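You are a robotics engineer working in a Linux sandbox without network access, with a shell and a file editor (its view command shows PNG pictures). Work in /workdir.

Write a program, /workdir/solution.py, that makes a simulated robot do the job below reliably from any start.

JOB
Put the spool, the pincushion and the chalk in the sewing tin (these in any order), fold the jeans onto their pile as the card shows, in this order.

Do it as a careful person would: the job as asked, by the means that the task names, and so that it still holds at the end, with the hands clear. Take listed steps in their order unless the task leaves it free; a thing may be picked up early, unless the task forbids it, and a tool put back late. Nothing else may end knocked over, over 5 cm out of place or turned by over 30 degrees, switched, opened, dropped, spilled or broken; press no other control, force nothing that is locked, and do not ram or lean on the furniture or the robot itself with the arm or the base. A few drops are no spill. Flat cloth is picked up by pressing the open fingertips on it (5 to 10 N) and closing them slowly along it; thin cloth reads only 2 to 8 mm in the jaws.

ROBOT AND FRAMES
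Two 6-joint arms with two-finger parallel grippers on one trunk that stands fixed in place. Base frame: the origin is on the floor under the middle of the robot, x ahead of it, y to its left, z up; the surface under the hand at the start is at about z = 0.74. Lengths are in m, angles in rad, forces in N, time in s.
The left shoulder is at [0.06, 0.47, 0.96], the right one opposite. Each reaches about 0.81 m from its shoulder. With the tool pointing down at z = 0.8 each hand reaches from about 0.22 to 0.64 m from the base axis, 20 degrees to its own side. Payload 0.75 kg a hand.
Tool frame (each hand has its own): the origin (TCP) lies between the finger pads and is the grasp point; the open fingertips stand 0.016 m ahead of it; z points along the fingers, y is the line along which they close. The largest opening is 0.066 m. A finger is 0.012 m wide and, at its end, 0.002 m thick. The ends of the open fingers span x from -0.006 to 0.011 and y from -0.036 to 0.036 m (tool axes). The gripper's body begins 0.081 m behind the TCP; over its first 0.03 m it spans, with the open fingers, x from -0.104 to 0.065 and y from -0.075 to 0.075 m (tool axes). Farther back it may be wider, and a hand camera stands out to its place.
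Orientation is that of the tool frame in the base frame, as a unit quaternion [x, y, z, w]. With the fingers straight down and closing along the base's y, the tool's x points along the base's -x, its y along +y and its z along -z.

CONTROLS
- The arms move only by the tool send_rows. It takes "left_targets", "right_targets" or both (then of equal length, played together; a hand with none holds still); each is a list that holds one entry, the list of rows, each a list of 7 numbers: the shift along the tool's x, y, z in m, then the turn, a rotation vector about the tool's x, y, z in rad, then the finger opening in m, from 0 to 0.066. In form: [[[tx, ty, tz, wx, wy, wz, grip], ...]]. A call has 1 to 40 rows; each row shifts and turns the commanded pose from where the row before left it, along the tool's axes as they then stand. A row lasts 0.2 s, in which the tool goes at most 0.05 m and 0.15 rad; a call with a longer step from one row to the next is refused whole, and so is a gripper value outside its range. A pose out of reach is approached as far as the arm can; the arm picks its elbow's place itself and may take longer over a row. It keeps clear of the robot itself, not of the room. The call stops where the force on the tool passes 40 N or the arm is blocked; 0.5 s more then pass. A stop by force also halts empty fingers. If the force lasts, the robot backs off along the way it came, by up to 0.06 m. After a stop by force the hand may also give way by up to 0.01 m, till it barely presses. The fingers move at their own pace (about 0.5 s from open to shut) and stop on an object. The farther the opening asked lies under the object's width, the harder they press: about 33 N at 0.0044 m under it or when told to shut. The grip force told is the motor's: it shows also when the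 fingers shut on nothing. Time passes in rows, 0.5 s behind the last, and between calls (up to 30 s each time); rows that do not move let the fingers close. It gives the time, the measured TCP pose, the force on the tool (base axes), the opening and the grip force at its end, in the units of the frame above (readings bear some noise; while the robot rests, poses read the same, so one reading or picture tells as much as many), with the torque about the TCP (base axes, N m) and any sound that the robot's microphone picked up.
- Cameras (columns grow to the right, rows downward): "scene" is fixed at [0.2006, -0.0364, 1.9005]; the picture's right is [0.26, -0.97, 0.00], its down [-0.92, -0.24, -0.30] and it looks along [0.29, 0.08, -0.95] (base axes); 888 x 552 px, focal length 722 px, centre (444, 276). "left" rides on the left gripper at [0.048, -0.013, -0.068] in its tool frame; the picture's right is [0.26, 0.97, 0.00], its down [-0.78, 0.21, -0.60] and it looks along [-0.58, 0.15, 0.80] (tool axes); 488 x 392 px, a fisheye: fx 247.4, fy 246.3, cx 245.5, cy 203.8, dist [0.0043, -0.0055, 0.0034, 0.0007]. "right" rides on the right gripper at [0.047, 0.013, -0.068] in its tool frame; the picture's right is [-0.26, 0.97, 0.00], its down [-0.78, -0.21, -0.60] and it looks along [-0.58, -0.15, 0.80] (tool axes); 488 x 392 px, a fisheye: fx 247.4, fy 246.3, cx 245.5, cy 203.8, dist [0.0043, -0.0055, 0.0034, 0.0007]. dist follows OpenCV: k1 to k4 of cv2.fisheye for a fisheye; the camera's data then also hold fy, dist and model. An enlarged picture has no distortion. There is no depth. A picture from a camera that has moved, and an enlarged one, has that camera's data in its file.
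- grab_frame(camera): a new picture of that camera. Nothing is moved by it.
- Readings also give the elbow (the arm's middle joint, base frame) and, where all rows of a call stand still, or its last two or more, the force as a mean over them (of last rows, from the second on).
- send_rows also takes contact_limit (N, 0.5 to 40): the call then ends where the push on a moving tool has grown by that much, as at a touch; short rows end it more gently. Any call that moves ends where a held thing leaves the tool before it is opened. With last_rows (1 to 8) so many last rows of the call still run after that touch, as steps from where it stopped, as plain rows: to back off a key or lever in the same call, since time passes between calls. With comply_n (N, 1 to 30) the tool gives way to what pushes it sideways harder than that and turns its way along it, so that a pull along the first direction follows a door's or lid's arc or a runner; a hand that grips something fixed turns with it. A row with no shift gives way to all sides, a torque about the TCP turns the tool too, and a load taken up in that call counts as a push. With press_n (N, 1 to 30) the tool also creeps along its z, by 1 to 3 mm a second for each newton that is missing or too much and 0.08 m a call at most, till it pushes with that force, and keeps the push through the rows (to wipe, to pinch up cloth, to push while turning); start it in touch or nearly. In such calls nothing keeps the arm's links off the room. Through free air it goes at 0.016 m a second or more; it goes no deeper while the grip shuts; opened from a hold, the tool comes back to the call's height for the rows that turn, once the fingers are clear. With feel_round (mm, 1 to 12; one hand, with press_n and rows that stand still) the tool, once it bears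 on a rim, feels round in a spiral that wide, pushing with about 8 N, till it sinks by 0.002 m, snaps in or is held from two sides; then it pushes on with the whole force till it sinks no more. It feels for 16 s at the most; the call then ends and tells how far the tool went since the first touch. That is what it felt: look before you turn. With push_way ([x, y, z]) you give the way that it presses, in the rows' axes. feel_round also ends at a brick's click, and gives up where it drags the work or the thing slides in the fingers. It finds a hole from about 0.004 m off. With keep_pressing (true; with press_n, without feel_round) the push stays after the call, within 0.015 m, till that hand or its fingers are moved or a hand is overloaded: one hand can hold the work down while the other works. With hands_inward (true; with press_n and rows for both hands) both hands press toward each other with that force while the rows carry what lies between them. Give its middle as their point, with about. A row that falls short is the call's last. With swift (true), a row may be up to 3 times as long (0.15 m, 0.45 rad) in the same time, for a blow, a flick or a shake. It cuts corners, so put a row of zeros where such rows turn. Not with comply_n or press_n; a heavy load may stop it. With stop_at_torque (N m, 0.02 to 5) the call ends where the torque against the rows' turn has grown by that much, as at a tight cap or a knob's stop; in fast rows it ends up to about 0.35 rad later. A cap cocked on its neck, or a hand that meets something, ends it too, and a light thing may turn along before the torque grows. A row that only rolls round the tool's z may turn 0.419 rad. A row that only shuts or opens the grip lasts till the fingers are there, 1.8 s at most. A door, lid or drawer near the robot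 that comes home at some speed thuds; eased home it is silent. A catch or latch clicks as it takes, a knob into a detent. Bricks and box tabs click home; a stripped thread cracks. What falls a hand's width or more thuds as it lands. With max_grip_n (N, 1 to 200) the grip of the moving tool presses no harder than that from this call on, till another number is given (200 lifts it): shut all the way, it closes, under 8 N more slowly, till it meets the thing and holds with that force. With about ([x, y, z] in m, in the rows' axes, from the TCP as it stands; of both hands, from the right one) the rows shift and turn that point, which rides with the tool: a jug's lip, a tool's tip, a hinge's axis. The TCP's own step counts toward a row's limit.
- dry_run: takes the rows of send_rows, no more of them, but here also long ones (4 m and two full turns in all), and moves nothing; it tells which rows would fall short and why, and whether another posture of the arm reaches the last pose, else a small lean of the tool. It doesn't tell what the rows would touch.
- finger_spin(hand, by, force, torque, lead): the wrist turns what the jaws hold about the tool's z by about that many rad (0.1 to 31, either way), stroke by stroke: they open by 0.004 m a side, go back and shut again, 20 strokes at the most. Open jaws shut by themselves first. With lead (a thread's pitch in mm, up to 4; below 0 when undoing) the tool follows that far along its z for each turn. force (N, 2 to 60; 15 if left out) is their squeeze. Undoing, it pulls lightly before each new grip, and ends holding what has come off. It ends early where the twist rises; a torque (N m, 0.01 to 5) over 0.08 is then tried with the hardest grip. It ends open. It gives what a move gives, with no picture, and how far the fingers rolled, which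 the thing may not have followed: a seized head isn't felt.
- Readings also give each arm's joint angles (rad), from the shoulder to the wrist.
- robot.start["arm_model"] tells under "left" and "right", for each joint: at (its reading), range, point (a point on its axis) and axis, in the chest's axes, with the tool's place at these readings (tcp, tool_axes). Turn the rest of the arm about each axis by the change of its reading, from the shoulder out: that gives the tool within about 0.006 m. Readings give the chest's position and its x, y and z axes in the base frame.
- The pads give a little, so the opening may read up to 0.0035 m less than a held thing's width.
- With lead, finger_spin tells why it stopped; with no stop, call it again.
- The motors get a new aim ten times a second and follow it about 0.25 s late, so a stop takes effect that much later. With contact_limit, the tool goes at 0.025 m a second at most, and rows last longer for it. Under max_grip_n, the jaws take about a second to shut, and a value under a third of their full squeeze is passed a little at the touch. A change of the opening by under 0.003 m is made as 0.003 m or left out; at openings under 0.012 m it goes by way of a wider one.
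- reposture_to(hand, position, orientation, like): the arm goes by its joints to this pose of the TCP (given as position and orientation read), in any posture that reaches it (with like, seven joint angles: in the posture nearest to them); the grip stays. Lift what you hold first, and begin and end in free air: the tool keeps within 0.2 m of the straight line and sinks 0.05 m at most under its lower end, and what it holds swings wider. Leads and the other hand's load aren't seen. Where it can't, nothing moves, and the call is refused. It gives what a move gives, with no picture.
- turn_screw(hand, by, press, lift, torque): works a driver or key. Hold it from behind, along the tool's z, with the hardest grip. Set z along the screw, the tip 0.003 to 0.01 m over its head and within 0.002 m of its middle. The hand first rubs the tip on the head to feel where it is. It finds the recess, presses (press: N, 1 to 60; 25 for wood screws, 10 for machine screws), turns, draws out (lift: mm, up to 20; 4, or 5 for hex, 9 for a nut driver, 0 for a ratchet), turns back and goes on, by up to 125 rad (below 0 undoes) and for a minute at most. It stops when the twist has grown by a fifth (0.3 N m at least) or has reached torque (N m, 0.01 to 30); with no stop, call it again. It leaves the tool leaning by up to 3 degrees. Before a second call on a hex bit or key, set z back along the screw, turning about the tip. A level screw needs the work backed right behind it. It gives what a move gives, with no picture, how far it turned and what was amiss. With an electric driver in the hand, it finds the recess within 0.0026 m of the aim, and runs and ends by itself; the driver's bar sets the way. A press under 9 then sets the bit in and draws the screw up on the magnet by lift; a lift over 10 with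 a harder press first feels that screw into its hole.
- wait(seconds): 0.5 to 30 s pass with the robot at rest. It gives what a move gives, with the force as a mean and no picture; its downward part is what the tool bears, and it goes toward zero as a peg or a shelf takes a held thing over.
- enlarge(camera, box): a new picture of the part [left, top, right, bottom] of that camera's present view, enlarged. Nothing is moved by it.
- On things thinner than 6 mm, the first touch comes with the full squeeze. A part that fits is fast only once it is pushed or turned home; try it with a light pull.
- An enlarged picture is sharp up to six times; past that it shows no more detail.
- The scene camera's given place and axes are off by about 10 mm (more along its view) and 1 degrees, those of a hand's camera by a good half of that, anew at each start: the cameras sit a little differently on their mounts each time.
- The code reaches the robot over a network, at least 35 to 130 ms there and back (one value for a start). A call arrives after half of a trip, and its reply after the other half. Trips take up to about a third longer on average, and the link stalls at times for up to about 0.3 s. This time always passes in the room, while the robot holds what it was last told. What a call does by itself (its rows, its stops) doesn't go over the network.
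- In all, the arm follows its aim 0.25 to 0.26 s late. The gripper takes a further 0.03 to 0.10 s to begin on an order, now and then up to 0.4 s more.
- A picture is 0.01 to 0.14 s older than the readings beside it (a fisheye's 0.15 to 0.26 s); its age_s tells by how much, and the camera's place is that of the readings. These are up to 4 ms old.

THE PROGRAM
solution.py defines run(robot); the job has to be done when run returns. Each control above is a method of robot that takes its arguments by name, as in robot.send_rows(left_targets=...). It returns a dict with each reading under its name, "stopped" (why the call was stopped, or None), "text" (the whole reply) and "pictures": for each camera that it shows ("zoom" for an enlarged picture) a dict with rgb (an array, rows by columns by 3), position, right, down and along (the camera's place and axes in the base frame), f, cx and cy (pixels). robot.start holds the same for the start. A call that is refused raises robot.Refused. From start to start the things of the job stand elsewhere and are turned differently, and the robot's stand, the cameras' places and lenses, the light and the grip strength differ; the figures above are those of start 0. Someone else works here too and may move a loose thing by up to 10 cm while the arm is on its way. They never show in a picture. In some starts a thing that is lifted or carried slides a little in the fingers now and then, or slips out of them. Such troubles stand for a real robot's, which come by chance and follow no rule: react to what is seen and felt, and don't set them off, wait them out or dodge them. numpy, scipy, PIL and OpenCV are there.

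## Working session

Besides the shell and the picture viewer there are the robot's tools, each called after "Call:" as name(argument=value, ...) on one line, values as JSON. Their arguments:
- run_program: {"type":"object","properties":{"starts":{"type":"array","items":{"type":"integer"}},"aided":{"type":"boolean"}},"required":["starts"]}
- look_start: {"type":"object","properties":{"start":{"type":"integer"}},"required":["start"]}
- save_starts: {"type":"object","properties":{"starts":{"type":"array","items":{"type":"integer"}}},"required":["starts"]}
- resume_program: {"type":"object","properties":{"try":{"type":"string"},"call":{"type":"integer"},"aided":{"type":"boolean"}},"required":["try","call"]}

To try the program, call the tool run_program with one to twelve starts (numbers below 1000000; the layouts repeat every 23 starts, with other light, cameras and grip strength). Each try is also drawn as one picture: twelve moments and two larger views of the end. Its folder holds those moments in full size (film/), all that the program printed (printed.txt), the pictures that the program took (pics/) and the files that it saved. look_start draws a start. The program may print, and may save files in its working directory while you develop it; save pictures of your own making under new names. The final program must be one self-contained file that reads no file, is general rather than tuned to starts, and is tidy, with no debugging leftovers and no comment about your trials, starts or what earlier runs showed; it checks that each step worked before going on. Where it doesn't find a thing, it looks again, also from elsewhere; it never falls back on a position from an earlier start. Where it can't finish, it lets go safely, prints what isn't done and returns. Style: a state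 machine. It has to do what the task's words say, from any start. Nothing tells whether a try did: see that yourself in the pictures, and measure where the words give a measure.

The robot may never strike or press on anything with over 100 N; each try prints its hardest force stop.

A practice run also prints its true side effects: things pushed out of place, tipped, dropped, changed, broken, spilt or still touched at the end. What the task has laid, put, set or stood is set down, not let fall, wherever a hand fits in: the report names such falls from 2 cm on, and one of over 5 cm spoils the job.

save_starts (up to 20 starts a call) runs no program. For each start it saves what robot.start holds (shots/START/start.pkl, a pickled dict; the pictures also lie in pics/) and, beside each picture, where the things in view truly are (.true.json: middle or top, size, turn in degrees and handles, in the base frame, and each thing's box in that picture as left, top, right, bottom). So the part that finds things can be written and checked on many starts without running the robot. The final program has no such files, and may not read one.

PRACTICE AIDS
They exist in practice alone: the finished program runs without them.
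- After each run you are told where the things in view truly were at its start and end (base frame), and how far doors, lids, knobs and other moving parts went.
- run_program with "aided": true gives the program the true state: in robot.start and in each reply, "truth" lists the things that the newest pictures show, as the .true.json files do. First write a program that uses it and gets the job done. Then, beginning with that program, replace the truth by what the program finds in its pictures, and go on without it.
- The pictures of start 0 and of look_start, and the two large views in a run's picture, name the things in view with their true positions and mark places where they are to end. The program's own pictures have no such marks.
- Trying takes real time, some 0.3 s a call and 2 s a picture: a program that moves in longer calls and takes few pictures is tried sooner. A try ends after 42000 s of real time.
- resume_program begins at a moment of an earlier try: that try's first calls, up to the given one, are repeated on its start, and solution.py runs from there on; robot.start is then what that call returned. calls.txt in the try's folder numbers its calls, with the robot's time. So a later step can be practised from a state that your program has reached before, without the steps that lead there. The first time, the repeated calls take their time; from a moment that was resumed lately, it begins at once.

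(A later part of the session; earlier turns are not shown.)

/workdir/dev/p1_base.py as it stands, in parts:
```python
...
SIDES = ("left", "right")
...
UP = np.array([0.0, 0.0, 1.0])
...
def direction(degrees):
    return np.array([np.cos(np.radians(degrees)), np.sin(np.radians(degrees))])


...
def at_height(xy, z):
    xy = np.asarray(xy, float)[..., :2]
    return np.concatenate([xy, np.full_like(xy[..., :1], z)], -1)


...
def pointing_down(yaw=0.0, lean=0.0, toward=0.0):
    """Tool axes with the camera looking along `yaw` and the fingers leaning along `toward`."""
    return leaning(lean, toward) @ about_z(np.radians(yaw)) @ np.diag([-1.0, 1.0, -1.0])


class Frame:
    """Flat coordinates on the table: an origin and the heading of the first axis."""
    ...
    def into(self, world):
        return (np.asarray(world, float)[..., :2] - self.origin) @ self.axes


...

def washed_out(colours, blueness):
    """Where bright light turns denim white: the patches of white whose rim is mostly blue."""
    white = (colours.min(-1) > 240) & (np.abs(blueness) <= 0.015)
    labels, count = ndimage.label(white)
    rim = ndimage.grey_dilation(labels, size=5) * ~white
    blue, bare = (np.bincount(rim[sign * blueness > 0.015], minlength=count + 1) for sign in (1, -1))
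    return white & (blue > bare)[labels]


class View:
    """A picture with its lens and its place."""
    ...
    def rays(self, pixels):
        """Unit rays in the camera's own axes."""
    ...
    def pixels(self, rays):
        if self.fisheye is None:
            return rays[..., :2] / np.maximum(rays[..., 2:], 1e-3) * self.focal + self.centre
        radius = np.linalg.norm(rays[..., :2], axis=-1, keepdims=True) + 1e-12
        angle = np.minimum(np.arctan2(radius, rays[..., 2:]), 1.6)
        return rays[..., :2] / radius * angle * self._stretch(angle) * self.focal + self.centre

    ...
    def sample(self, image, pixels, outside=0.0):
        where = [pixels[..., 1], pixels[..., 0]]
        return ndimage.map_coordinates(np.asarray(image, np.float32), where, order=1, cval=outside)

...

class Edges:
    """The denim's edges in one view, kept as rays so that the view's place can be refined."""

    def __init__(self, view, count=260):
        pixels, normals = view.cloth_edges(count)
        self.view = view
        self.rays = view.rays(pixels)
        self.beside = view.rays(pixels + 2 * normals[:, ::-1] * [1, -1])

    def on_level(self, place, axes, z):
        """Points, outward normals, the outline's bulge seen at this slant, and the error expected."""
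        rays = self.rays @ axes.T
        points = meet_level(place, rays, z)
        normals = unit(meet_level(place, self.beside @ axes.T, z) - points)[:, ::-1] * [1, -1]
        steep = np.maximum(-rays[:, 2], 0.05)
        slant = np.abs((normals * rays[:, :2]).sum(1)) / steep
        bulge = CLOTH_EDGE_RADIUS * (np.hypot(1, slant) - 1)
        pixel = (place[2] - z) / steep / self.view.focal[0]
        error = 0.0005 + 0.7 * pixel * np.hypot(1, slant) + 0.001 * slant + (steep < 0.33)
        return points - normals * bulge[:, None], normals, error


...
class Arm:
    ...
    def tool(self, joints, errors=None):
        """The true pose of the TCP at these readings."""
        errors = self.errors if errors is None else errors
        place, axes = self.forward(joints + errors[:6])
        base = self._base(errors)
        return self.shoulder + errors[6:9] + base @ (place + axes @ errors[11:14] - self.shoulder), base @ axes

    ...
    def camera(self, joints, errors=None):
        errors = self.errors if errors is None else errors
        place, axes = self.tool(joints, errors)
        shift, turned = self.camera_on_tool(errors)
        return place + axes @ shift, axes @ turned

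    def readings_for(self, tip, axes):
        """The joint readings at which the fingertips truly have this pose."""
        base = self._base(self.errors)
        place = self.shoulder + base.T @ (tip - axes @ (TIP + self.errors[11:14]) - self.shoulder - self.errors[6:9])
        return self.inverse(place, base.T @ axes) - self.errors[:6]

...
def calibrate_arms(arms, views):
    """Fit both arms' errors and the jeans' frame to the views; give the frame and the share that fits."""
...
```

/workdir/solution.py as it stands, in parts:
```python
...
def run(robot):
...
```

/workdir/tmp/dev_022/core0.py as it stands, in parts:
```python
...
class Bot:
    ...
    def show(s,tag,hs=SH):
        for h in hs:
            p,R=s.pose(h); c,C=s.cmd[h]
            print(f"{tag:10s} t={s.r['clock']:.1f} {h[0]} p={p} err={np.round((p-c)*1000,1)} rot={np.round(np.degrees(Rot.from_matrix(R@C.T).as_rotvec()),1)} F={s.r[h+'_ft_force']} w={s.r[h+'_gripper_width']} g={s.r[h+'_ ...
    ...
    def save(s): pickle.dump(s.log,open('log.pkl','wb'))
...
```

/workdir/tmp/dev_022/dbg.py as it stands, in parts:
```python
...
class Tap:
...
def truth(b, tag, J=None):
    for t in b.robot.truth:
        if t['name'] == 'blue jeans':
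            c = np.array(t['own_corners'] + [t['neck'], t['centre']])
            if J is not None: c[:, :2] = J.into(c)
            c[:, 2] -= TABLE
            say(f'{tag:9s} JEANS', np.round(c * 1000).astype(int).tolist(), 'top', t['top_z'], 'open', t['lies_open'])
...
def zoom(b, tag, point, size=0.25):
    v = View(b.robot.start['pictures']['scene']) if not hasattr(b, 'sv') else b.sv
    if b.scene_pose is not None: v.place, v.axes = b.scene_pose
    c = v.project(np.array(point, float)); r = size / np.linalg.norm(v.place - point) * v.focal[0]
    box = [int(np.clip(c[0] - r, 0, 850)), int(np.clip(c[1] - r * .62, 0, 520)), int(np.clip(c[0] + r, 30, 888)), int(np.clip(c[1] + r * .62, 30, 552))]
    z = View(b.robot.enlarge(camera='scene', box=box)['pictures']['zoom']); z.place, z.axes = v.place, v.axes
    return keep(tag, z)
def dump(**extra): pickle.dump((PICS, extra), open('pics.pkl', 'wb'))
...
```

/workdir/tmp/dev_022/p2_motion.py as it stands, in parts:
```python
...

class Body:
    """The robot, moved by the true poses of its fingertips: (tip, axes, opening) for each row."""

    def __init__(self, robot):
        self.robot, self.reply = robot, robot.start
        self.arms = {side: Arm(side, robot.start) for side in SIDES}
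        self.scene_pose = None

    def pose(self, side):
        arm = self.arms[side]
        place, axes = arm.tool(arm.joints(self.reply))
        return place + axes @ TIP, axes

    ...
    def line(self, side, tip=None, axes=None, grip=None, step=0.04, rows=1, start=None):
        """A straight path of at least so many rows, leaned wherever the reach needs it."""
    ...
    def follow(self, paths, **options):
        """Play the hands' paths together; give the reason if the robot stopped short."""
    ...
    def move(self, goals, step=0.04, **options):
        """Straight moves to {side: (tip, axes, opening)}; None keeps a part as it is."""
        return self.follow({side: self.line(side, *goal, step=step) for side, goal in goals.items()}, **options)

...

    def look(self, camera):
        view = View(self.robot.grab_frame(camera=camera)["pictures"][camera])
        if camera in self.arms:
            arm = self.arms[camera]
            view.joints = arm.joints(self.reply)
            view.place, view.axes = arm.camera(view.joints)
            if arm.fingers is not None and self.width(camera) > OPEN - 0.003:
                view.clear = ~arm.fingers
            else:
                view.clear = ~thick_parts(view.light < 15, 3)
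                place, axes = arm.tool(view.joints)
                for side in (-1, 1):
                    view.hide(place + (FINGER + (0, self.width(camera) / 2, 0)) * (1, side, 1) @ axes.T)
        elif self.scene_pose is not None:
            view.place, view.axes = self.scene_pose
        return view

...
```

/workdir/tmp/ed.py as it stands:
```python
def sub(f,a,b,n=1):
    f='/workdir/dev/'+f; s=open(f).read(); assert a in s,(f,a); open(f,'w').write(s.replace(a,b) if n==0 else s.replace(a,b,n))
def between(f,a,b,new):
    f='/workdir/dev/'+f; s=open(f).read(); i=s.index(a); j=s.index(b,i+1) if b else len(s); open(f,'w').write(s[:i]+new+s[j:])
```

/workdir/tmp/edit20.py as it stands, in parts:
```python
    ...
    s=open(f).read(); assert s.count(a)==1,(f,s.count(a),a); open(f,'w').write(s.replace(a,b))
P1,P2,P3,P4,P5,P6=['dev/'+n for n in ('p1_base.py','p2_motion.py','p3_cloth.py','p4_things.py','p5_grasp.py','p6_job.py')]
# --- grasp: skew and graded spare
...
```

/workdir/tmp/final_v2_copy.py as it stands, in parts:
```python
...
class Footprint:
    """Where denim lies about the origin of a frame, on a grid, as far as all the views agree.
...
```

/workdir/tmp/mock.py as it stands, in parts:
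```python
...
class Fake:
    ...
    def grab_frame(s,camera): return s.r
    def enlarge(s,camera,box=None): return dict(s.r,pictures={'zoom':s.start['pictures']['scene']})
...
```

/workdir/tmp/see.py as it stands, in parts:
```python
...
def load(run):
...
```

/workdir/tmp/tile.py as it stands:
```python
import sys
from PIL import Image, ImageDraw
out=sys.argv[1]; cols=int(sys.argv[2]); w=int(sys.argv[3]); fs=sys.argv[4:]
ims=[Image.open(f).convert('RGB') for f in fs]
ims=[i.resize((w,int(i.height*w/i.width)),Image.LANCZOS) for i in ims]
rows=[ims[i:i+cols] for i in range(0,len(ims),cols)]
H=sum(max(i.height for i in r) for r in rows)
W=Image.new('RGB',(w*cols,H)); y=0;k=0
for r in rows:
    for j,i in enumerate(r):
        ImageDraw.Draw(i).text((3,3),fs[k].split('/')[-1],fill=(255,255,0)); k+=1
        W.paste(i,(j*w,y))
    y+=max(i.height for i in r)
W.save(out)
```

```bash
cd /workdir && cat > tmp/bright.py <<'E'
import sys, pickle, glob, numpy as np
from multiprocessing import Pool
exec(''.join(l for f in sorted(glob.glob('/workdir/dev/p[1-5]*.py')) for l in open(f) if not l.rstrip().endswith('#D')))
np.set_printoptions(precision=1, suppress=True, linewidth=200)
def mk(d, g):
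    rgb=np.clip(d['rgb']*g,0,255).astype(np.uint8)
    pic=dict(rgb=rgb,position=d['place'],right=d['axes'][:,0],down=d['axes'][:,1],along=d['axes'][:,2],f=d['focal'][0],fy=d['focal'][1],cx=d['centre'][0]+.5,cy=d['centre'][1]+.5,model='fisheye',dist=d['fisheye'])
    v=View(pic); v.clear=np.unpackbits(d['clear'])[:v.light.size].reshape(v.light.shape).astype(bool); v.joints=d['joints']; return v
def side_of(d, cal):
    return 'left' if d['side']=='l' else 'right'
def one(run):
    P,ex=pickle.load(open(run+'/pics.pkl','rb')); J=Frame(*ex['J']); PL=Frame(*ex['P'])
    arms={}
    for h,(e,m) in ex['cal'].items():
        a=Arm.__new__(Arm); a.side=h; a.shoulder=np.array([0.06,0.47*OUTWARD[h],0.96]); a.errors=e; a.mount=m; arms[h]=a
    for t,d in P:
        if d['joints'] is not None: d['side']=min(arms,key=lambda h:np.linalg.norm(arms[h].camera(d['joints'])[0]-d['place']))
    def gain(h,target):
        if not target: return 1.0
        ims=[d['rgb'][::4,::4] for t,d in P if d.get('side')==h]
        gs=np.arange(0.5,3,0.03); return gs[np.argmin([abs(np.median([np.clip(i*g,0,255).mean() for i in ims])-target) for g in gs])]
    res={}
    for target in (0,*TARGETS):
        G={h:gain(h,target) for h in SIDES}; V=lambda tag:[mk(d,G[d['side']]) for t,d in P if t==tag]; r={}
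        ends=[]
        for v,(t,d) in zip(V('end'),[p for p in P if p[0]=='end']):
            yaw=J.yaw+90*OUTWARD[d['side']]; c=v.place[:2]+0.048*direction(J.yaw)
            e=Footprint([v],Frame(c,yaw),(0.09,0.13),[TABLE+0.01],lambda l:l[...,0]<-0.02).end(); ends.append(e[0] if e else np.full(2,9.))
        r['end']=np.array(ends)
        b=V('bundle')[-4:]; c=np.mean([v.place[:2] for v in b],0)+0.01*direction(J.yaw)
        box=Footprint(b,Frame(c,J.yaw-90),(0.2,0.15),TABLE+np.array([0.008,0.02,0.032]),lambda l:np.abs(l).max(-1)<0.08).box(np.arange(-25,25,.5))
        f=lambda box: np.r_[box[0].origin,box[0].yaw/1000,box[1]] if box else np.full(5,9.)
        r['bundle']=f(box); p=V('pile')
        r['pile']=f(Footprint(p[-8:-4],PL,(0.24,0.21),[PILE_TOP-0.03,PILE_TOP-0.008],lambda l:np.abs(l).max(-1)<0.08).box(np.arange(-30,30,.5)))
        r['final']=f(Footprint(p[-4:],PL,(0.24,0.21),PILE_TOP+np.array([0.008,0.023,0.038]),lambda l:np.abs(l).max(-1)<0.08).box([0]))
        if CAL:
            import copy
            A=[copy.copy(arms[h]) for h in SIDES]; views={h:[mk(d,G[h]) for t,d in P if t.startswith('cal') and t[-1]==h[0]][-9:] for h in SIDES}
            for h in SIDES:
                for v in views[h]: v.clear[:]=True
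            Jn,share=calibrate_arms(A,views); out=[]
            for a,pt in zip(A,[(0.4,0.3),(0.4,-0.3)]):
                q=arms[a.side].readings_for(np.array([*pt,0.74]),pointing_down(0)); pl,ax=a.tool(q); tip=pl+ax@TIP; out+=[*Jn.into(tip),tip[2]]
            r['cal']=np.r_[out,share/10]
        res[target]=r
    lines=[]
    for target in TARGETS:
        D={k:(res[target][k]-res[0][k])*1000 for k in res[0]}
        lines.append(f"{run[-3:]} {target} end {np.abs(D['end']).max():.0f} "+' '.join(f"{k} {np.round(D[k]).astype(int).tolist()}" for k in D if k!='end'))
    return '\n'.join(lines)
TARGETS=[int(a) for a in sys.argv[2].split(',')]; CAL=len(sys.argv)>3
if __name__=='__main__':
    with Pool(6) as p: print('\n'.join(p.map(one,sorted(glob.glob(f'/workdir/runs/{sys.argv[1]}_start*')))))
E
nproc; time python3 tmp/bright.py 019 183,195 cal
```

```text
2
100 183 end 1 bundle [0, 0, 0, 0, 1] pile [0, -1, 0, 0, 2] final [0, 0, 0, 0, 0] cal [-1, 0, 1, 0, 0, 0, 15]
100 195 end 8641 bundle [-1, 0, 0, 0, 2] pile [-2, 4, 3, 1, -4] final [0, -1, 0, 0, -2] cal [-3, 1, 0, -1, -1, 0, 2]
101 183 end 1 bundle [0, 0, 0, 0, 0] pile [0, 0, 0, 0, 0] final [1, 0, 0, -2, 0] cal [-1, 0, 0, 0, 0, 0, 2]
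101 195 end 8713 bundle [0, 0, 0, 0, 0] pile [-1, 3, 6, -10, 3] final [0, 2, 0, -2, 4] cal [1, 2, -1, 0, 0, 0, -40]
102 183 end 2 bundle [0, 0, 0, 0, 0] pile [0, 0, 0, 0, 0] final [0, 0, 0, 0, 0] cal [1, 0, 0, 0, 0, 0, 6]
102 195 end 8655 bundle [-2, 0, 1, 0, 3] pile [0, 0, 0, 0, 0] final [0, -1, 0, 0, 2] cal [0, -1, 2, -1, 0, 1, 5]
103 183 end 48 bundle [0, 0, 0, 0, 0] pile [0, 0, 0, 0, 0] final [0, -1, 0, 0, 2] cal [0, 0, 0, 0, 0, 0, 6]
103 195 end 9253 bundle [0, 0, 0, 0, 0] pile [24, -3, 4, -55, -11] final [0, -1, 0, 0, 2] cal [0, 1, 1, 1, 0, 0, -1]
104 183 end 8657 bundle [-1, -1, 0, 2, 2] pile [0, 0, 0, 0, 0] final [0, -2, 0, 0, 4] cal [-1, 2, 1, 0, 0, 0, 4]
104 195 end 8657 bundle [-1, 1, 0, 2, 6] pile [0, 0, 0, 0, 0] final [0, -1, 0, 0, 6] cal [-5, 1, 2, 0, 1, 1, -56]
105 183 end 47 bundle [0, 0, 0, 0, 0] pile [0, 0, 0, 0, 0] final [0, -1, 0, 0, 2] cal [0, 0, 0, 0, 0, 0, 5]
105 195 end 8711 bundle [0, 0, 0, 0, 0] pile [0, 2, 0, 0, -4] final [-1, -2, 0, 2, 4] cal [0, 1, 0, 0, 0, 0, -9]
106 183 end 1 bundle [-1, 0, 0, 0, 2] pile [0, 0, 0, 0, 0] final [0, 0, 0, 0, 0] cal [0, 0, 1, 0, -1, 1, -6]
106 195 end 9117 bundle [-2, 0, 0, 0, 4] pile [0, -1, 0, 0, 2] final [0, 0, 0, 0, 0] cal [1, 1, 3, -1, -1, 1, -16]
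107 183 end 1 bundle [0, 0, 0, 0, 3] pile [0, 0, 0, 0, 0] final [0, 0, 0, 0, 0] cal [0, 0, 1, 0, 0, 0, 15]
107 195 end 8667 bundle [-1, 0, 1, 0, 6] pile [28, -8, 1, -61, -6] final [1, 0, 0, 2, 4] cal [-2, 1, -1, 0, 0, 0, 10]
108 183 end 2 bundle [0, 0, 0, 0, 0] pile [0, 0, 0, 0, 0] final [0, 0, 0, 0, 0] cal [0, -1, 1, 0, 0, 1, 5]
108 195 end 8658 bundle [-1, 0, 1, -1, 0] pile [2, 4, 4, -13, 1] final [0, -1, 0, 0, 2] cal [-4, -3, 3, 0, -1, 1, -7]
109 183 end 8666 bundle [0, 0, 0, 0, 2] pile [0, -1, 0, 0, 2] final [0, -3, 0, 0, 6] cal [-1, 0, 0, 0, 0, 0, 6]
109 195 end 8706 bundle [0, 1, 1, 0, 1] pile [-2, 2, 0, -4, -4] final [12, -2, 0, -24, 4] cal [-2, 5, 0, 1, 2, 0, -4]
110 183 end 8733 bundle [-1, 0, -1, 1, 3] pile [0, 0, 0, 0, 0] final [0, 0, 0, 0, 0] cal [-1, -1, 0, -1, 0, 2, 0]
110 195 end 8761 bundle [-2, 0, 0, 0, 4] pile [0, 0, 0, 0, 0] final [-1, -2, 0, 0, 4] cal [-14, -1, 2, 0, -1, 2, -57]
111 183 end 8658 bundle [0, 0, -1, 0, 1] pile [0, 0, 0, 0, 0] final [0, 1, 0, 0, 2] cal [1, 0, 0, 0, 0, 0, 7]
111 195 end 8658 bundle [0, 0, 0, 0, 1] pile [0, 0, 0, 0, 1] final [0, 0, 0, 0, 8] cal [-2, -7, 2, 0, 0, 0, -34]
real	1m56.476s
user	3m44.645s
sys	0m4.414s
```

```bash
cd /workdir && cat > tmp/bright2.py <<'E'
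import sys, pickle, glob, numpy as np
from PIL import Image, ImageDraw
exec(''.join(l for f in sorted(glob.glob('/workdir/dev/p[1-5]*.py')) for l in open(f) if not l.rstrip().endswith('#D')))
ims=[]
for a in sys.argv[1:]:
    run,tag,k,target=a.split(':'); P,ex=pickle.load(open(f'runs/019_start{run}/pics.pkl','rb'))
    d=[d for t,d in P if t==tag][int(k)]; gs=np.arange(0.5,3,0.02)
    g=gs[np.argmin([abs(np.clip(d['rgb'][::4,::4]*g,0,255).mean()-float(target)) for g in gs])]
    rgb=np.clip(d['rgb']*g,0,255).astype(np.uint8)
    v=View(dict(rgb=rgb,position=d['place'],right=d['axes'][:,0],down=d['axes'][:,1],along=d['axes'][:,2],f=1,cx=1,cy=1)); b=v.blueness
    m=np.zeros_like(rgb); m[b>0.01]=(0,0,255); m[b==np.float32(0.03)]=(0,200,255); m[(b<=0.01)&(b>-0.01)]=(0,255,0); m[(b<=-0.01)&(b>-0.04)]=(255,200,0); m[b<=-0.04]=(128,0,0)
    im=Image.fromarray(np.vstack([rgb,m])).resize((320,514)); ImageDraw.Draw(im).text((3,3),a,fill=(255,0,0)); ims.append(im)
cols=6; out=Image.new('RGB',(320*cols,514*((len(ims)+cols-1)//cols)))
for k,i in enumerate(ims): out.paste(i,(k%cols*320,k//cols*514))
out.save('tmp/t.png')
E
python3 -c "
import numpy as np
from PIL import Image
print([(n,round(np.array(Image.open(f'/workdir/runs/022_start201/pics/{n}.png').convert('RGB')).mean())) for n in '151_left 155_left 158_left 165_left 173_left 184_left 154_right 172_right'.split()])"
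python3 tmp/bright2.py 104:end:1:190 109:end:1:190 110:end:1:190 111:end:1:190 103:end:1:195 105:end:1:195 103:pile:2:195 107:pile:2:195 107:pile:3:195 109:pile:6:195 100:end:0:195 100:end:1:195
```

```text
[('151_left', 192), ('155_left', 183), ('158_left', 187), ('165_left', 183), ('173_left', 176), ('184_left', 181), ('154_right', 165), ('172_right', 160)]
```

View /workdir/tmp/t.png

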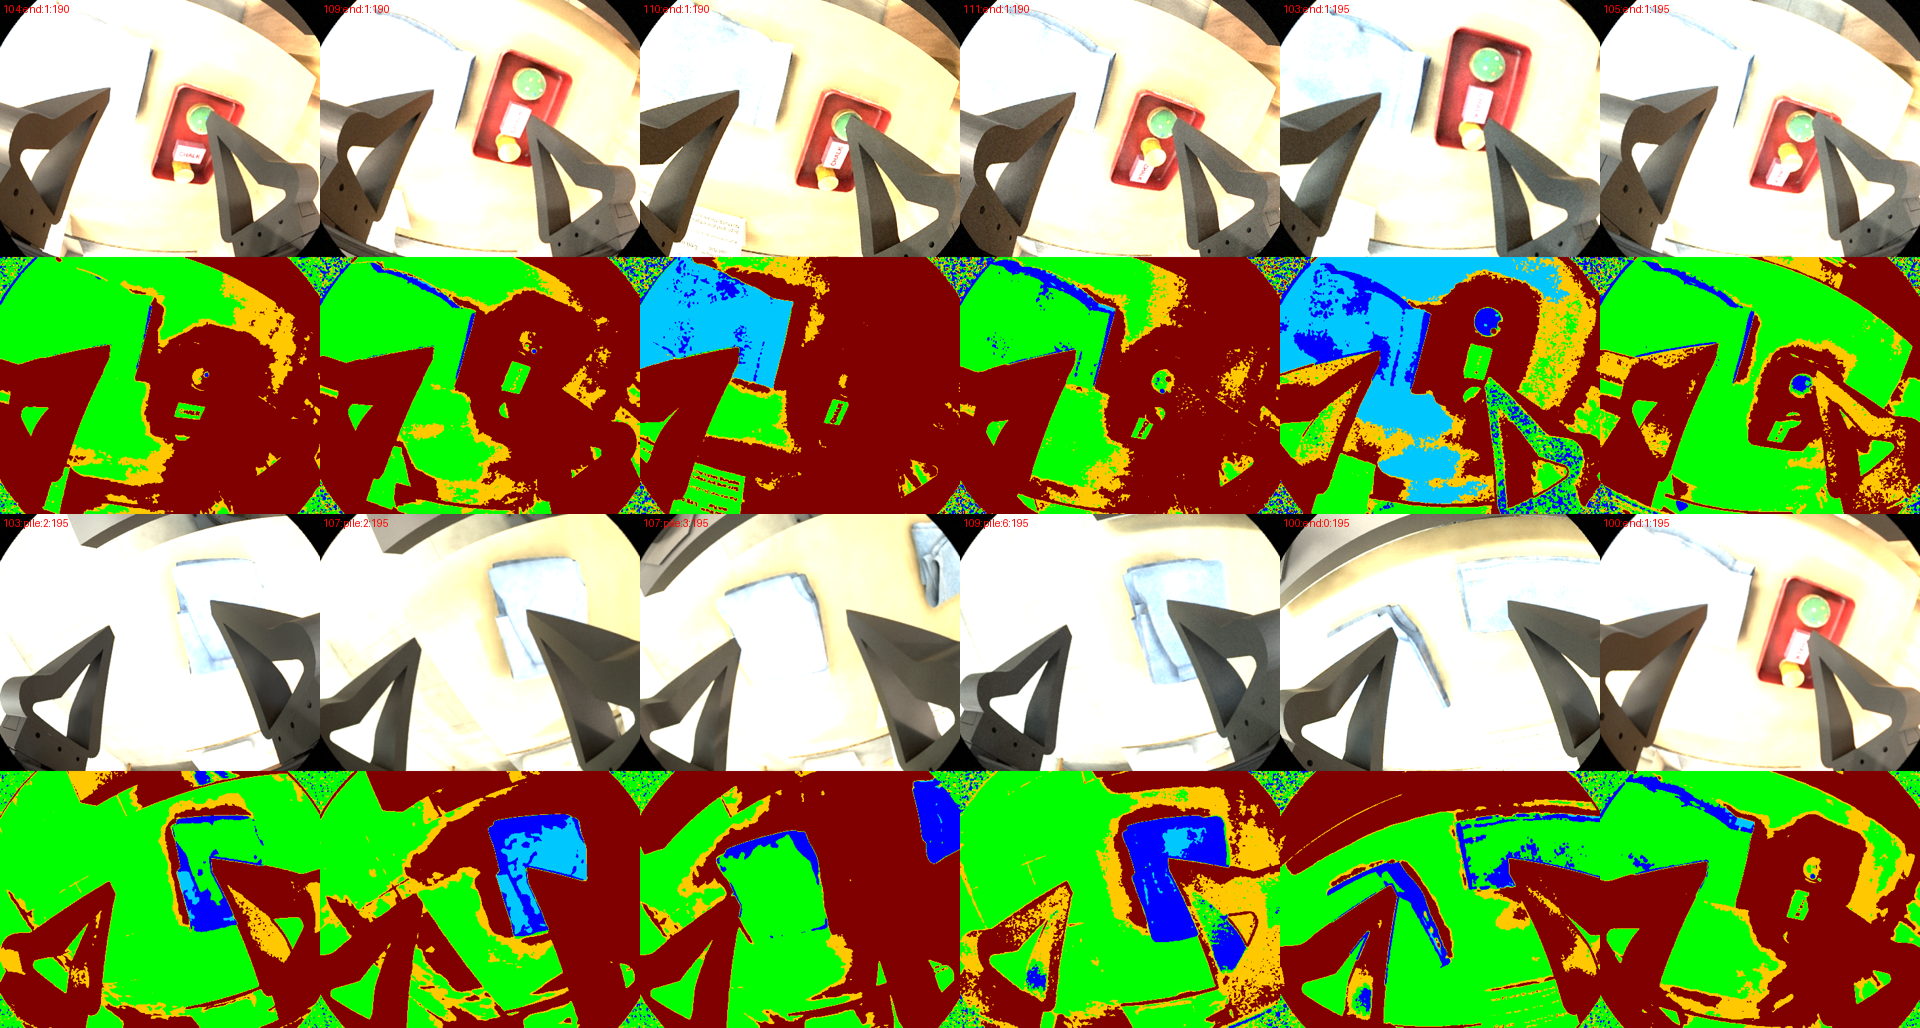

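```bash
cd /workdir && python3 - <<'E'
import numpy as np, glob, pickle, json
from PIL import Image
exec(open('dev/p1_base.py').read())
def V(f):
    d=json.load(open(f+'.json')); d['rgb']=np.array(Image.open(f+'.png').convert('RGB')); return View(d)
def cmp(a,z):
    px=np.mgrid[20:z.light.shape[1]-20:8,20:z.light.shape[0]-20:8].reshape(2,-1).T.astype(float)
    q=a.pixels((z.rays(px)@z.axes.T)@a.axes); la,lz=a.sample(a.light,q),z.sample(z.light,px); ok=(la>40)&(la<230)
    return np.median(lz[ok]/la[ok]).round(2), a.light.mean().round(), z.light.mean().round()
print(cmp(V('runs/023_start203/pics/189_scene'),V('runs/023_start203/pics/190_zoom')))
for d in sorted(glob.glob('runs/015_start*'))[:8]:
    fs=sorted(f[:-4] for f in glob.glob(d+'/pics/*.png'))
    for a,z in zip(fs,fs[1:]):
        if a.endswith('right') and z.endswith('zoom') and int(z.split('/')[-1][:3])==int(a.split('/')[-1][:3])+1:
            A,Z=V(a),V(z)
            if np.linalg.norm(A.place-Z.place)<0.01: print(d,cmp(A,Z)); break
L=[]
for f in glob.glob('shots/*/pics/*_left.png')+glob.glob('shots/*/pics/*_right.png')+glob.glob('runs/0[12][92]_start[12]??/pics/000_[lr]*.png'):
    a=np.array(Image.open(f).convert('RGB')); L.append((np.percentile(a.mean(-1),50).round(),a.mean().round(),f))
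L.sort(key=lambda x:-x[1]); print(len(L)); print([(int(m),f.split('/')[1][-3:],f[-9:-4]) for _,m,f in L[:16]]); print(np.percentile([x[1] for x in L],[0,5,25,50,75,95,100]))
E
```

```text
(np.float32(1.28), np.float32(108.0), np.float32(101.0))
runs/015_start12 (np.float32(0.84), np.float32(125.0), np.float32(108.0))
runs/015_start13 (np.float32(0.7), np.float32(128.0), np.float32(98.0))
runs/015_start15 (np.float32(0.8), np.float32(95.0), np.float32(82.0))
runs/015_start17 (np.float32(0.86), np.float32(119.0), np.float32(113.0))
runs/015_start18 (np.float32(0.93), np.float32(127.0), np.float32(97.0))
runs/015_start2 (np.float32(0.9), np.float32(123.0), np.float32(116.0))
runs/015_start21 (np.float32(0.55), np.float32(140.0), np.float32(84.0))
runs/015_start4 (np.float32(0.81), np.float32(134.0), np.float32(110.0))
128
[(187, '201', '_left'), (181, '201', 'right'), (180, '209', '_left'), (162, '105', 'right'), (157, '9', 'right'), (156, '34', 'right'), (153, '208', '_left'), (153, '105', '_left'), (153, '207', 'right'), (152, '33', '_left'), (152, '7', 'right'), (151, '33', 'right'), (149, '208', 'right'), (148, '32', 'right'), (147, '16', '_left'), (145, '36', '_left')]
[ 88.    99.35 113.   125.   138.   153.   187.  ]
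```

```bash
cd /workdir && cat > solution.py <<'E'
def run(robot):
    robot.grab_frame(camera='left')
    for box in ([0, 0, 488, 392], [44, 20, 444, 340], [94, 20, 394, 260], [144, 40, 344, 200]):
        p = robot.enlarge(camera='left', box=box)['pictures']['zoom']
        print(box, p['rgb'].shape, p['rgb'].mean().round(), p['f'])
E
```

```text
(no output)
```

Call:
resume_program(try="022_start201", call=131)

```text
start 201: the program ran to its end; ended at 164 s after 5 calls; force stops 0; side effects: none; picture: runs/024_start201/film.png
truly, at the start (base frame, m): spool middle [0.57, 0.444, 0.76], turned 84.0 degrees; sewing tin top [0.38, 0.42, 0.744], turned -90.0 degrees; pincushion middle [0.658, -0.428, 0.757], turned -5.0 degrees; chalk middle [0.571, 0.372, 0.75], turned -139.0 degrees; blue jeans middle [0.444, 0.011, 0.744], its own corners (two of the hem, then the upper outer ends) [[0.264, -0.313, 0.749], [0.639, -0.304, 0.749], [0.564, 0.338, 0.748], [0.313, 0.332, 0.751]], the middle of its top edge [0.437, 0.336, 0.742], 100% lying open; sewing tin middle [0.38, 0.42, 0.757], turned -90.0 degrees; folding card middle [0.75, 0.041, 0.873], turned -84.0 degrees
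truly, at the end (base frame, m): spool middle [0.44, 0.42, 0.764], turned 84.0 degrees; sewing tin top [0.38, 0.422, 0.744], turned -91.0 degrees; pincushion middle [0.334, 0.42, 0.761], turned 77.0 degrees; chalk middle [0.394, 0.421, 0.754], turned 179.0 degrees; blue jeans middle [0.334, 0.01, 0.747], its own corners (two of the hem, then the upper outer ends) [[0.261, -0.312, 0.746], [0.248, -0.302, 0.755], [0.32, 0.332, 0.763], [0.315, 0.333, 0.748]], the middle of its top edge [0.436, 0.333, 0.753], 53% lying open; sewing tin middle [0.38, 0.422, 0.757], turned -91.0 degrees; folded jeans middle [0.405, -0.49, 0.779], turned -86.0 degrees; folded jeans middle [0.396, -0.48, 0.753], turned -89.0 degrees
[0, 0, 488, 392] (488, 488, 3) 161.0 113.8
[44, 20, 444, 340] (488, 488, 3) 183.0 171.0
[94, 20, 394, 260] (488, 488, 3) 183.0 271.3
[144, 40, 344, 200] (488, 488, 3) 193.0 477.6
```

```bash
cd /workdir && python3 tmp/tile.py tmp/t.png 5 380 runs/024_start201/pics/*.png; cat runs/024_start201/pics/*zoom.json | head -c 700
```

```text
{"position": [0.3249, 0.3321, 0.9827], "right": [-0.329, 0.9441, -0.022], "down": [0.8495, 0.306, 0.4299], "along": [0.4126, 0.1228, -0.9026], "f": 113.8, "cx": 243.8, "cy": 243.8, "age_s": 0.217}{"position": [0.3248, 0.3321, 0.9827], "right": [-0.329, 0.9441, -0.022], "down": [0.8495, 0.306, 0.4299], "along": [0.4126, 0.1228, -0.9026], "f": 171.0, "cx": 247.2, "cy": 285.3, "age_s": 0.208}{"position": [0.3248, 0.3321, 0.9827], "right": [-0.329, 0.9441, -0.022], "down": [0.8495, 0.306, 0.4299], "along": [0.4126, 0.1228, -0.9026], "f": 271.3, "cx": 247.2, "cy": 358.3, "age_s": 0.198}{"position": [0.3248, 0.3321, 0.9827], "right": [-0.329, 0.9441, -0.022], "down": [0.8495, 0.306, 0.4299], "alon
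```

View /workdir/tmp/t.png

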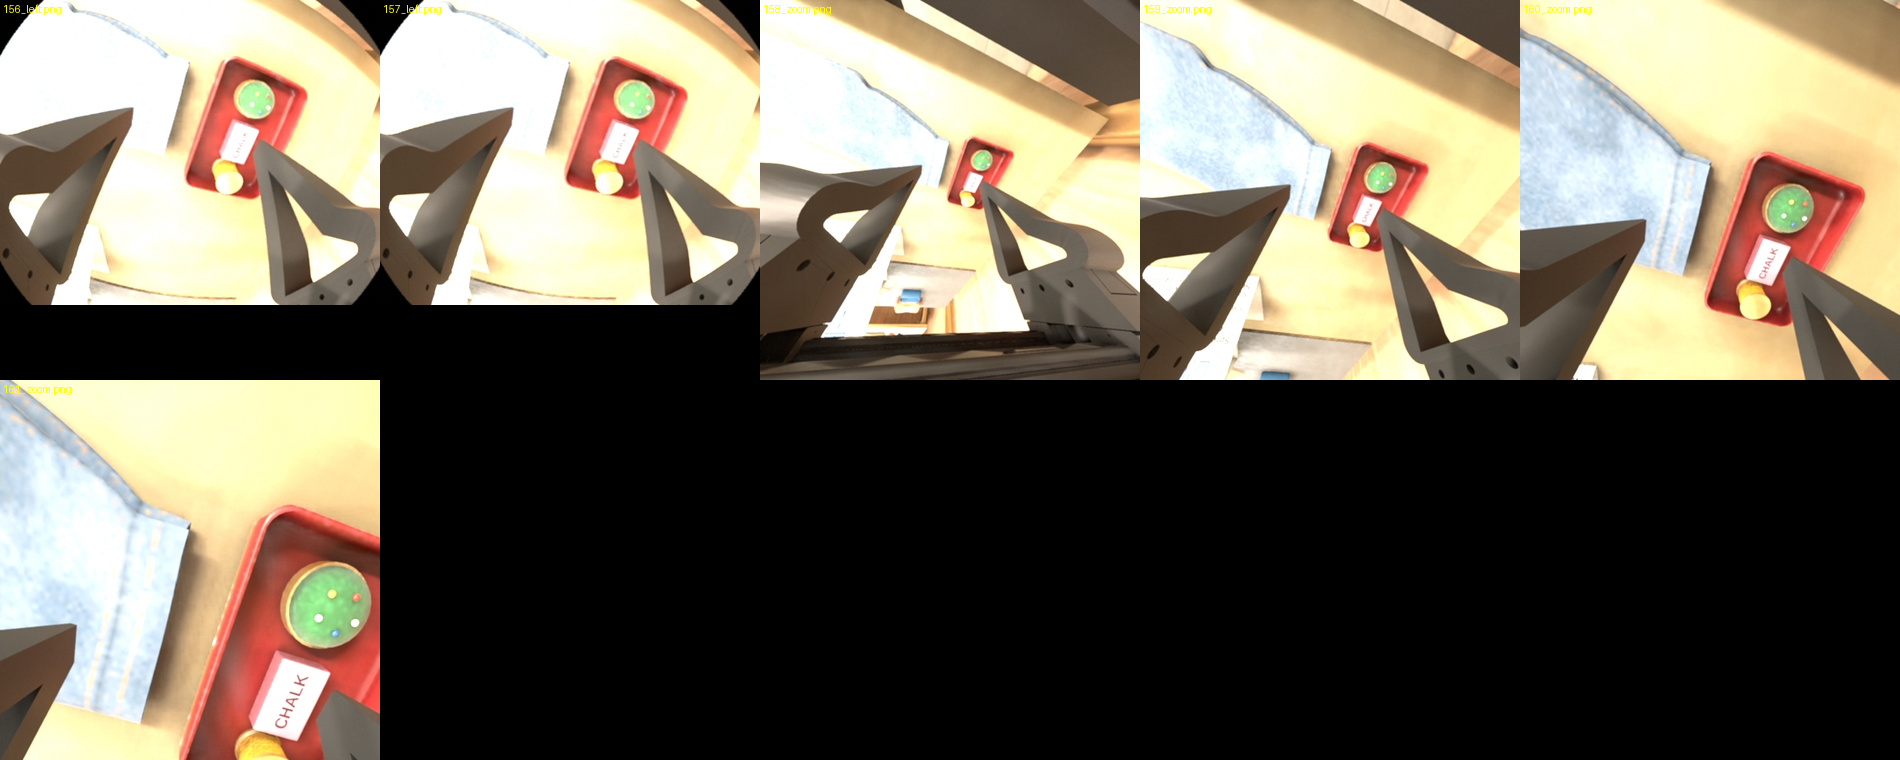

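```bash
cd /workdir && python3 - <<'E'
import sys; sys.path.insert(0,'tmp')
from ed import *
sub('p1_base.py','''class Edges:''','''def overlaid(picture, enlarged):
    """The picture with an enlargement of the same view laid over the part that it shows."""
    whole, part = View(picture), View(enlarged)
    pixels = np.moveaxis(np.indices(whole.light.shape)[::-1], 0, -1)
    where = part.pixels(whole.rays(pixels)).astype(np.float32)
    rgb = cv2.remap(part.rgb, where, None, cv2.INTER_LINEAR, whole.rgb.copy(), cv2.BORDER_TRANSPARENT)
    return {**picture, "rgb": rgb}


class Edges:''')
E
python3 - <<'E'
import numpy as np, glob, json
from PIL import Image
exec(open('/workdir/dev/p1_base.py').read())
def L(f):
    d=json.load(open(f+'.json')); d['rgb']=np.array(Image.open(f+'.png').convert('RGB')); return d
P='/workdir/runs/024_start201/pics/'; a=L(P+'157_left'); outs=[]
for z in ('159_zoom','160_zoom'):
    o=overlaid(a,L(P+z))['rgb']; outs.append(o)
    for (x,y) in ((160,140),(300,80),(330,185),(250,230),(370,120),(60,170),(400,280)):
        A,B=[cv2.GaussianBlur(i[y-28:y+28,x-28:x+28,2].astype(np.float32),(0,0),1) for i in (a['rgb'],o)]
        w=np.eye(2,3,dtype=np.float32)
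        try: cv2.findTransformECC(A,B,w,cv2.MOTION_TRANSLATION); print(z,(x,y),w[:,2].round(2),end='; ')
        except Exception as e: print('x',end=' ')
    print()
Image.fromarray(np.hstack([a['rgb']]+outs)).save('/workdir/tmp/t.png')
for r in ['022_start%d'%i for i in range(200,212)]+['019_start%d'%i for i in range(100,112)]:
    o=[]
    for c in ('left','right'):
        m=[(np.array(Image.open(f).convert('RGB'))[:260].min(-1)>240).mean() for f in sorted(glob.glob(f'/workdir/runs/{r}/pics/*_{c}.png'))]
        o.append((np.percentile(m,[50,90,100])*100).round().astype(int).tolist())
    print(r[-3:],o,end=' | ')
E
```

```text
159_zoom (160, 140) [ 0.52 -0.13]; 159_zoom (300, 80) [0.44 0.27]; 159_zoom (330, 185) [0.3  0.39]; 159_zoom (250, 230) [0.92 0.11]; 159_zoom (370, 120) [ 0.33 -0.02]; 159_zoom (60, 170) [-1.05  0.28]; 159_zoom (400, 280) [-0.01 -0.08]; 
160_zoom (160, 140) [ 0.77 -0.37]; 160_zoom (300, 80) [-0.2   0.19]; 160_zoom (330, 185) [-0.1  0.3]; 160_zoom (250, 230) [0.53 0.23]; 160_zoom (370, 120) [ 0.11 -0.17]; 160_zoom (60, 170) [-1.01  0.14]; 160_zoom (400, 280) [-1.48 -2.34]; 
200 [[0, 0, 0], [0, 0, 0]] | 201 [[19, 33, 54], [2, 7, 15]] | 202 [[0, 0, 0], [0, 0, 0]] | 203 [[0, 0, 0], [0, 0, 0]] | 204 [[0, 0, 6], [0, 1, 5]] | 205 [[0, 0, 0], [0, 0, 0]] | 206 [[0, 1, 19], [0, 0, 0]] | 207 [[0, 0, 5], [0, 2, 4]] | 208 [[0, 0, 2], [0, 0, 2]] | 209 [[12, 25, 39], [0, 0, 0]] | 210 [[0, 0, 5], [0, 0, 8]] | 211 [[0, 0, 0], [0, 0, 11]] | 100 [[0, 0, 10], [0, 0, 0]] | 101 [[0, 0, 1], [0, 0, 0]] | 102 [[0, 0, 3], [0, 0, 10]] | 103 [[0, 0, 0], [0, 0, 0]] | 104 [[0, 0, 1], [0, 0, 8]] | 105 [[0, 2, 12], [0, 3, 8]] | 106 [[0, 0, 0], [0, 0, 0]] | 107 [[0, 0, 1], [0, 0, 2]] | 108 [[0, 0, 1], [0, 0, 0]] | 109 [[0, 0, 0], [0, 0, 1]] | 110 [[0, 0, 0], [0, 0, 0]] | 111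 [[0, 0, 6], [0, 0, 0]] | 
```

View /workdir/tmp/t.png

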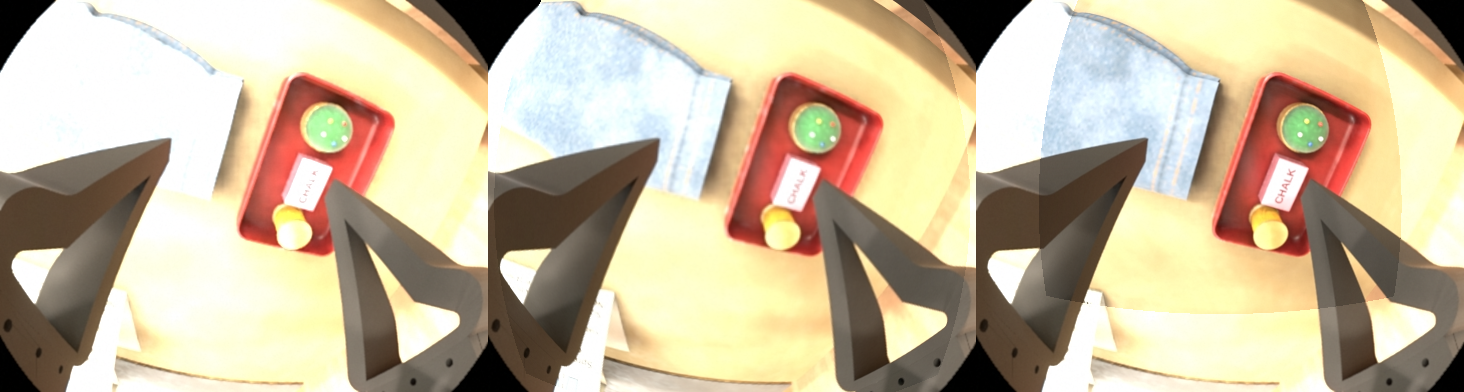

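```bash
cd /workdir && python3 - <<'E'
import sys; sys.path.insert(0,'tmp')
from ed import *
sub('p2_motion.py','''    def look(self, camera):
        view = View(self.robot.grab_frame(camera=camera)["pictures"][camera])
''','''    def photograph(self, camera):
        """A picture. Where a hand's is washed out, enlargements mend it: they are exposed by themselves."""
        picture = self.robot.grab_frame(camera=camera)["pictures"][camera]
        for box in CLEAR_OF_FINGERS if camera in self.arms else ():
            if is_white(picture["rgb"][:CLEAR_OF_FINGERS[-1][-1]]).mean() > 0.06:
                picture = overlaid(picture, self.robot.enlarge(camera=camera, box=box)["pictures"]["zoom"])
        return picture

    def look(self, camera):
        view = View(self.photograph(camera))
''')
sub('p2_motion.py','''class Body:''','''CLEAR_OF_FINGERS = ([44, 20, 444, 340], [94, 20, 394, 260])     # parts of a hand's picture, less and less dark


class Body:''')
sub('p1_base.py','''def washed_out(colours, blueness):''','''def is_white(colours):
    return np.min(colours, -1) > 240


def washed_out(colours, blueness):''')
sub('p1_base.py','''(colours.min(-1) > 240) &''','''is_white(colours) &''')
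E
cat > tmp/x_tuck.py <<'E'
def run(robot):
    robot = Tap(robot); robot.start = dict(robot.start)
    robot.start['pictures'] = {c: robot.grab_frame(camera=c)['pictures'][c] for c in ('left', 'right', 'scene')}
    job = Job(robot); b = job.body; J = job.jeans = Frame((0.455, -0.268), 2.4)
    for h in SIDES: job.arms[h].grip = 0.0
    try:
        def snap(tag): zoom(b, tag, (0.33, 0.33, 0.76), 0.13); truth(b, tag); show(b, tag, ['left'])
        way = direction(J.yaw + 180)
        paths = {s: [(b.pose(s)[0] - at_height(way * 0.004, 0.0), b.pose(s)[1], 0.032)] for s in SIDES}
        b.follow(paths); snap('open')
        for k, d in enumerate((0.02, 0.02, 0.015)):
            b.follow({s: b.line(s, b.pose(s)[0] + at_height(way * d, 0)) for s in SIDES}); snap(f'sweep{k}')
        b.follow({s: b.line(s, b.pose(s)[0] + 0.07 * UP, step=0.025) for s in SIDES}); snap('up')
        b.move({'left': ((0.3, 0.5, 0.95),)}); snap('away')
    finally: dump()
    print(open('log.txt').read())
E
python3 build.py dev && cat tmp/x_tuck.py >> solution.py
```

```text
(no output)
```

Call:
resume_program(try="022_start203", call=159, aided=true)

```text
start 203: the program ran to its end; ended at 210 s after 15 calls; force stops 0; side effects: none; picture: runs/025_start203/film.png
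truly, at the start (base frame, m): spool middle [0.59, 0.405, 0.76], turned -88.0 degrees; sewing tin top [0.43, 0.47, 0.744], turned -90.0 degrees; pincushion middle [0.625, -0.382, 0.757], turned -45.0 degrees; chalk middle [0.549, 0.575, 0.75], turned 96.0 degrees; blue jeans middle [0.442, 0.051, 0.744], its own corners (two of the hem, then the upper outer ends) [[0.268, -0.276, 0.749], [0.643, -0.26, 0.749], [0.556, 0.38, 0.748], [0.305, 0.369, 0.751]], the middle of its top edge [0.429, 0.376, 0.742], 100% lying open; folded jeans middle [0.407, -0.451, 0.779], turned -96.0 degrees; folded jeans middle [0.404, -0.446, 0.753], turned -99.0 degrees; sewing tin middle [0.43, 0.47, 0.757], turned -90.0 degrees
truly, at the end (base frame, m): spool middle [0.445, 0.463, 0.764], turned -79.0 degrees; sewing tin top [0.435, 0.469, 0.744], turned -89.0 degrees; pincushion middle [0.386, 0.464, 0.761], turned 48.0 degrees; chalk middle [0.49, 0.461, 0.754], turned 8.0 degrees; blue jeans middle [0.334, 0.048, 0.748], its own corners (two of the hem, then the upper outer ends) [[0.266, -0.276, 0.747], [0.282, -0.257, 0.771], [0.315, 0.357, 0.784], [0.304, 0.37, 0.748]], the middle of its top edge [0.426, 0.374, 0.75], 51% lying open; sewing tin middle [0.435, 0.469, 0.757], turned -89.0 degrees; folded jeans middle [0.404, -0.446, 0.753], turned -99.0 degrees; folded jeans middle [0.407, -0.451, 0.779], turned -96.0 degrees
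open      JEANS [[267, -276, 8], [296, -252, 25], [316, 357, 44], [305, 370, 8], [426, 374, 10], [335, 48, 8]] top 0.784 open 0.51
open      t=202.9/13 l [0.305  0.2763 0.7737] z=[ 0.01  0.03 -1.  ] F=[-4.1, 2.6, 2.7] w=0.032 g=0.1
sweep0    JEANS [[266, -276, 8], [285, -254, 29], [316, 357, 44], [305, 370, 8], [426, 374, 10], [334, 48, 8]] top 0.784 open 0.51
sweep0    t=204.0/19 l [0.286  0.2743 0.7736] z=[ 0.01  0.03 -1.  ] F=[4.8, -4.1, -3.3] w=0.032 g=0.1
sweep1    JEANS [[266, -276, 7], [262, -258, 26], [315, 357, 44], [305, 370, 8], [426, 374, 10], [334, 48, 8]] top 0.784 open 0.52
sweep1    t=205.0/25 l [0.2673 0.274  0.774 ] z=[ 0.01  0.03 -1.  ] F=[4.3, -4.6, -3.5] w=0.032 g=0.0
sweep2    JEANS [[266, -276, 7], [282, -257, 31], [315, 357, 44], [304, 370, 8], [426, 374, 10], [334, 48, 8]] top 0.784 open 0.51
sweep2    t=205.9/31 l [0.2526 0.2722 0.7748] z=[ 0.01  0.03 -1.  ] F=[4.8, -4.8, -2.8] w=0.032 g=0.0
up        JEANS [[266, -276, 7], [282, -257, 31], [315, 357, 44], [304, 370, 8], [426, 374, 10], [334, 48, 8]] top 0.784 open 0.51
up        t=207.3/34 l [0.2517 0.2695 0.8454] z=[ 0.02  0.02 -1.  ] F=[-0.4, -0.2, -5.3] w=0.032 g=0.0
away      JEANS [[266, -276, 7], [282, -257, 31], [315, 357, 44], [304, 370, 8], [426, 374, 10], [334, 48, 8]] top 0.784 open 0.51
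away      t=209.6/36 l [0.2969 0.5022 0.9484] z=[ 0.01  0.03 -1.  ] F=[-4.9, -1.5, -2.6] w=0.032 g=0.0
```

```bash
cd /workdir && python3 tmp/see.py 3 620 "025/203:open,sweep0,sweep1,sweep2,up,away"
```

```text
(no output)
```

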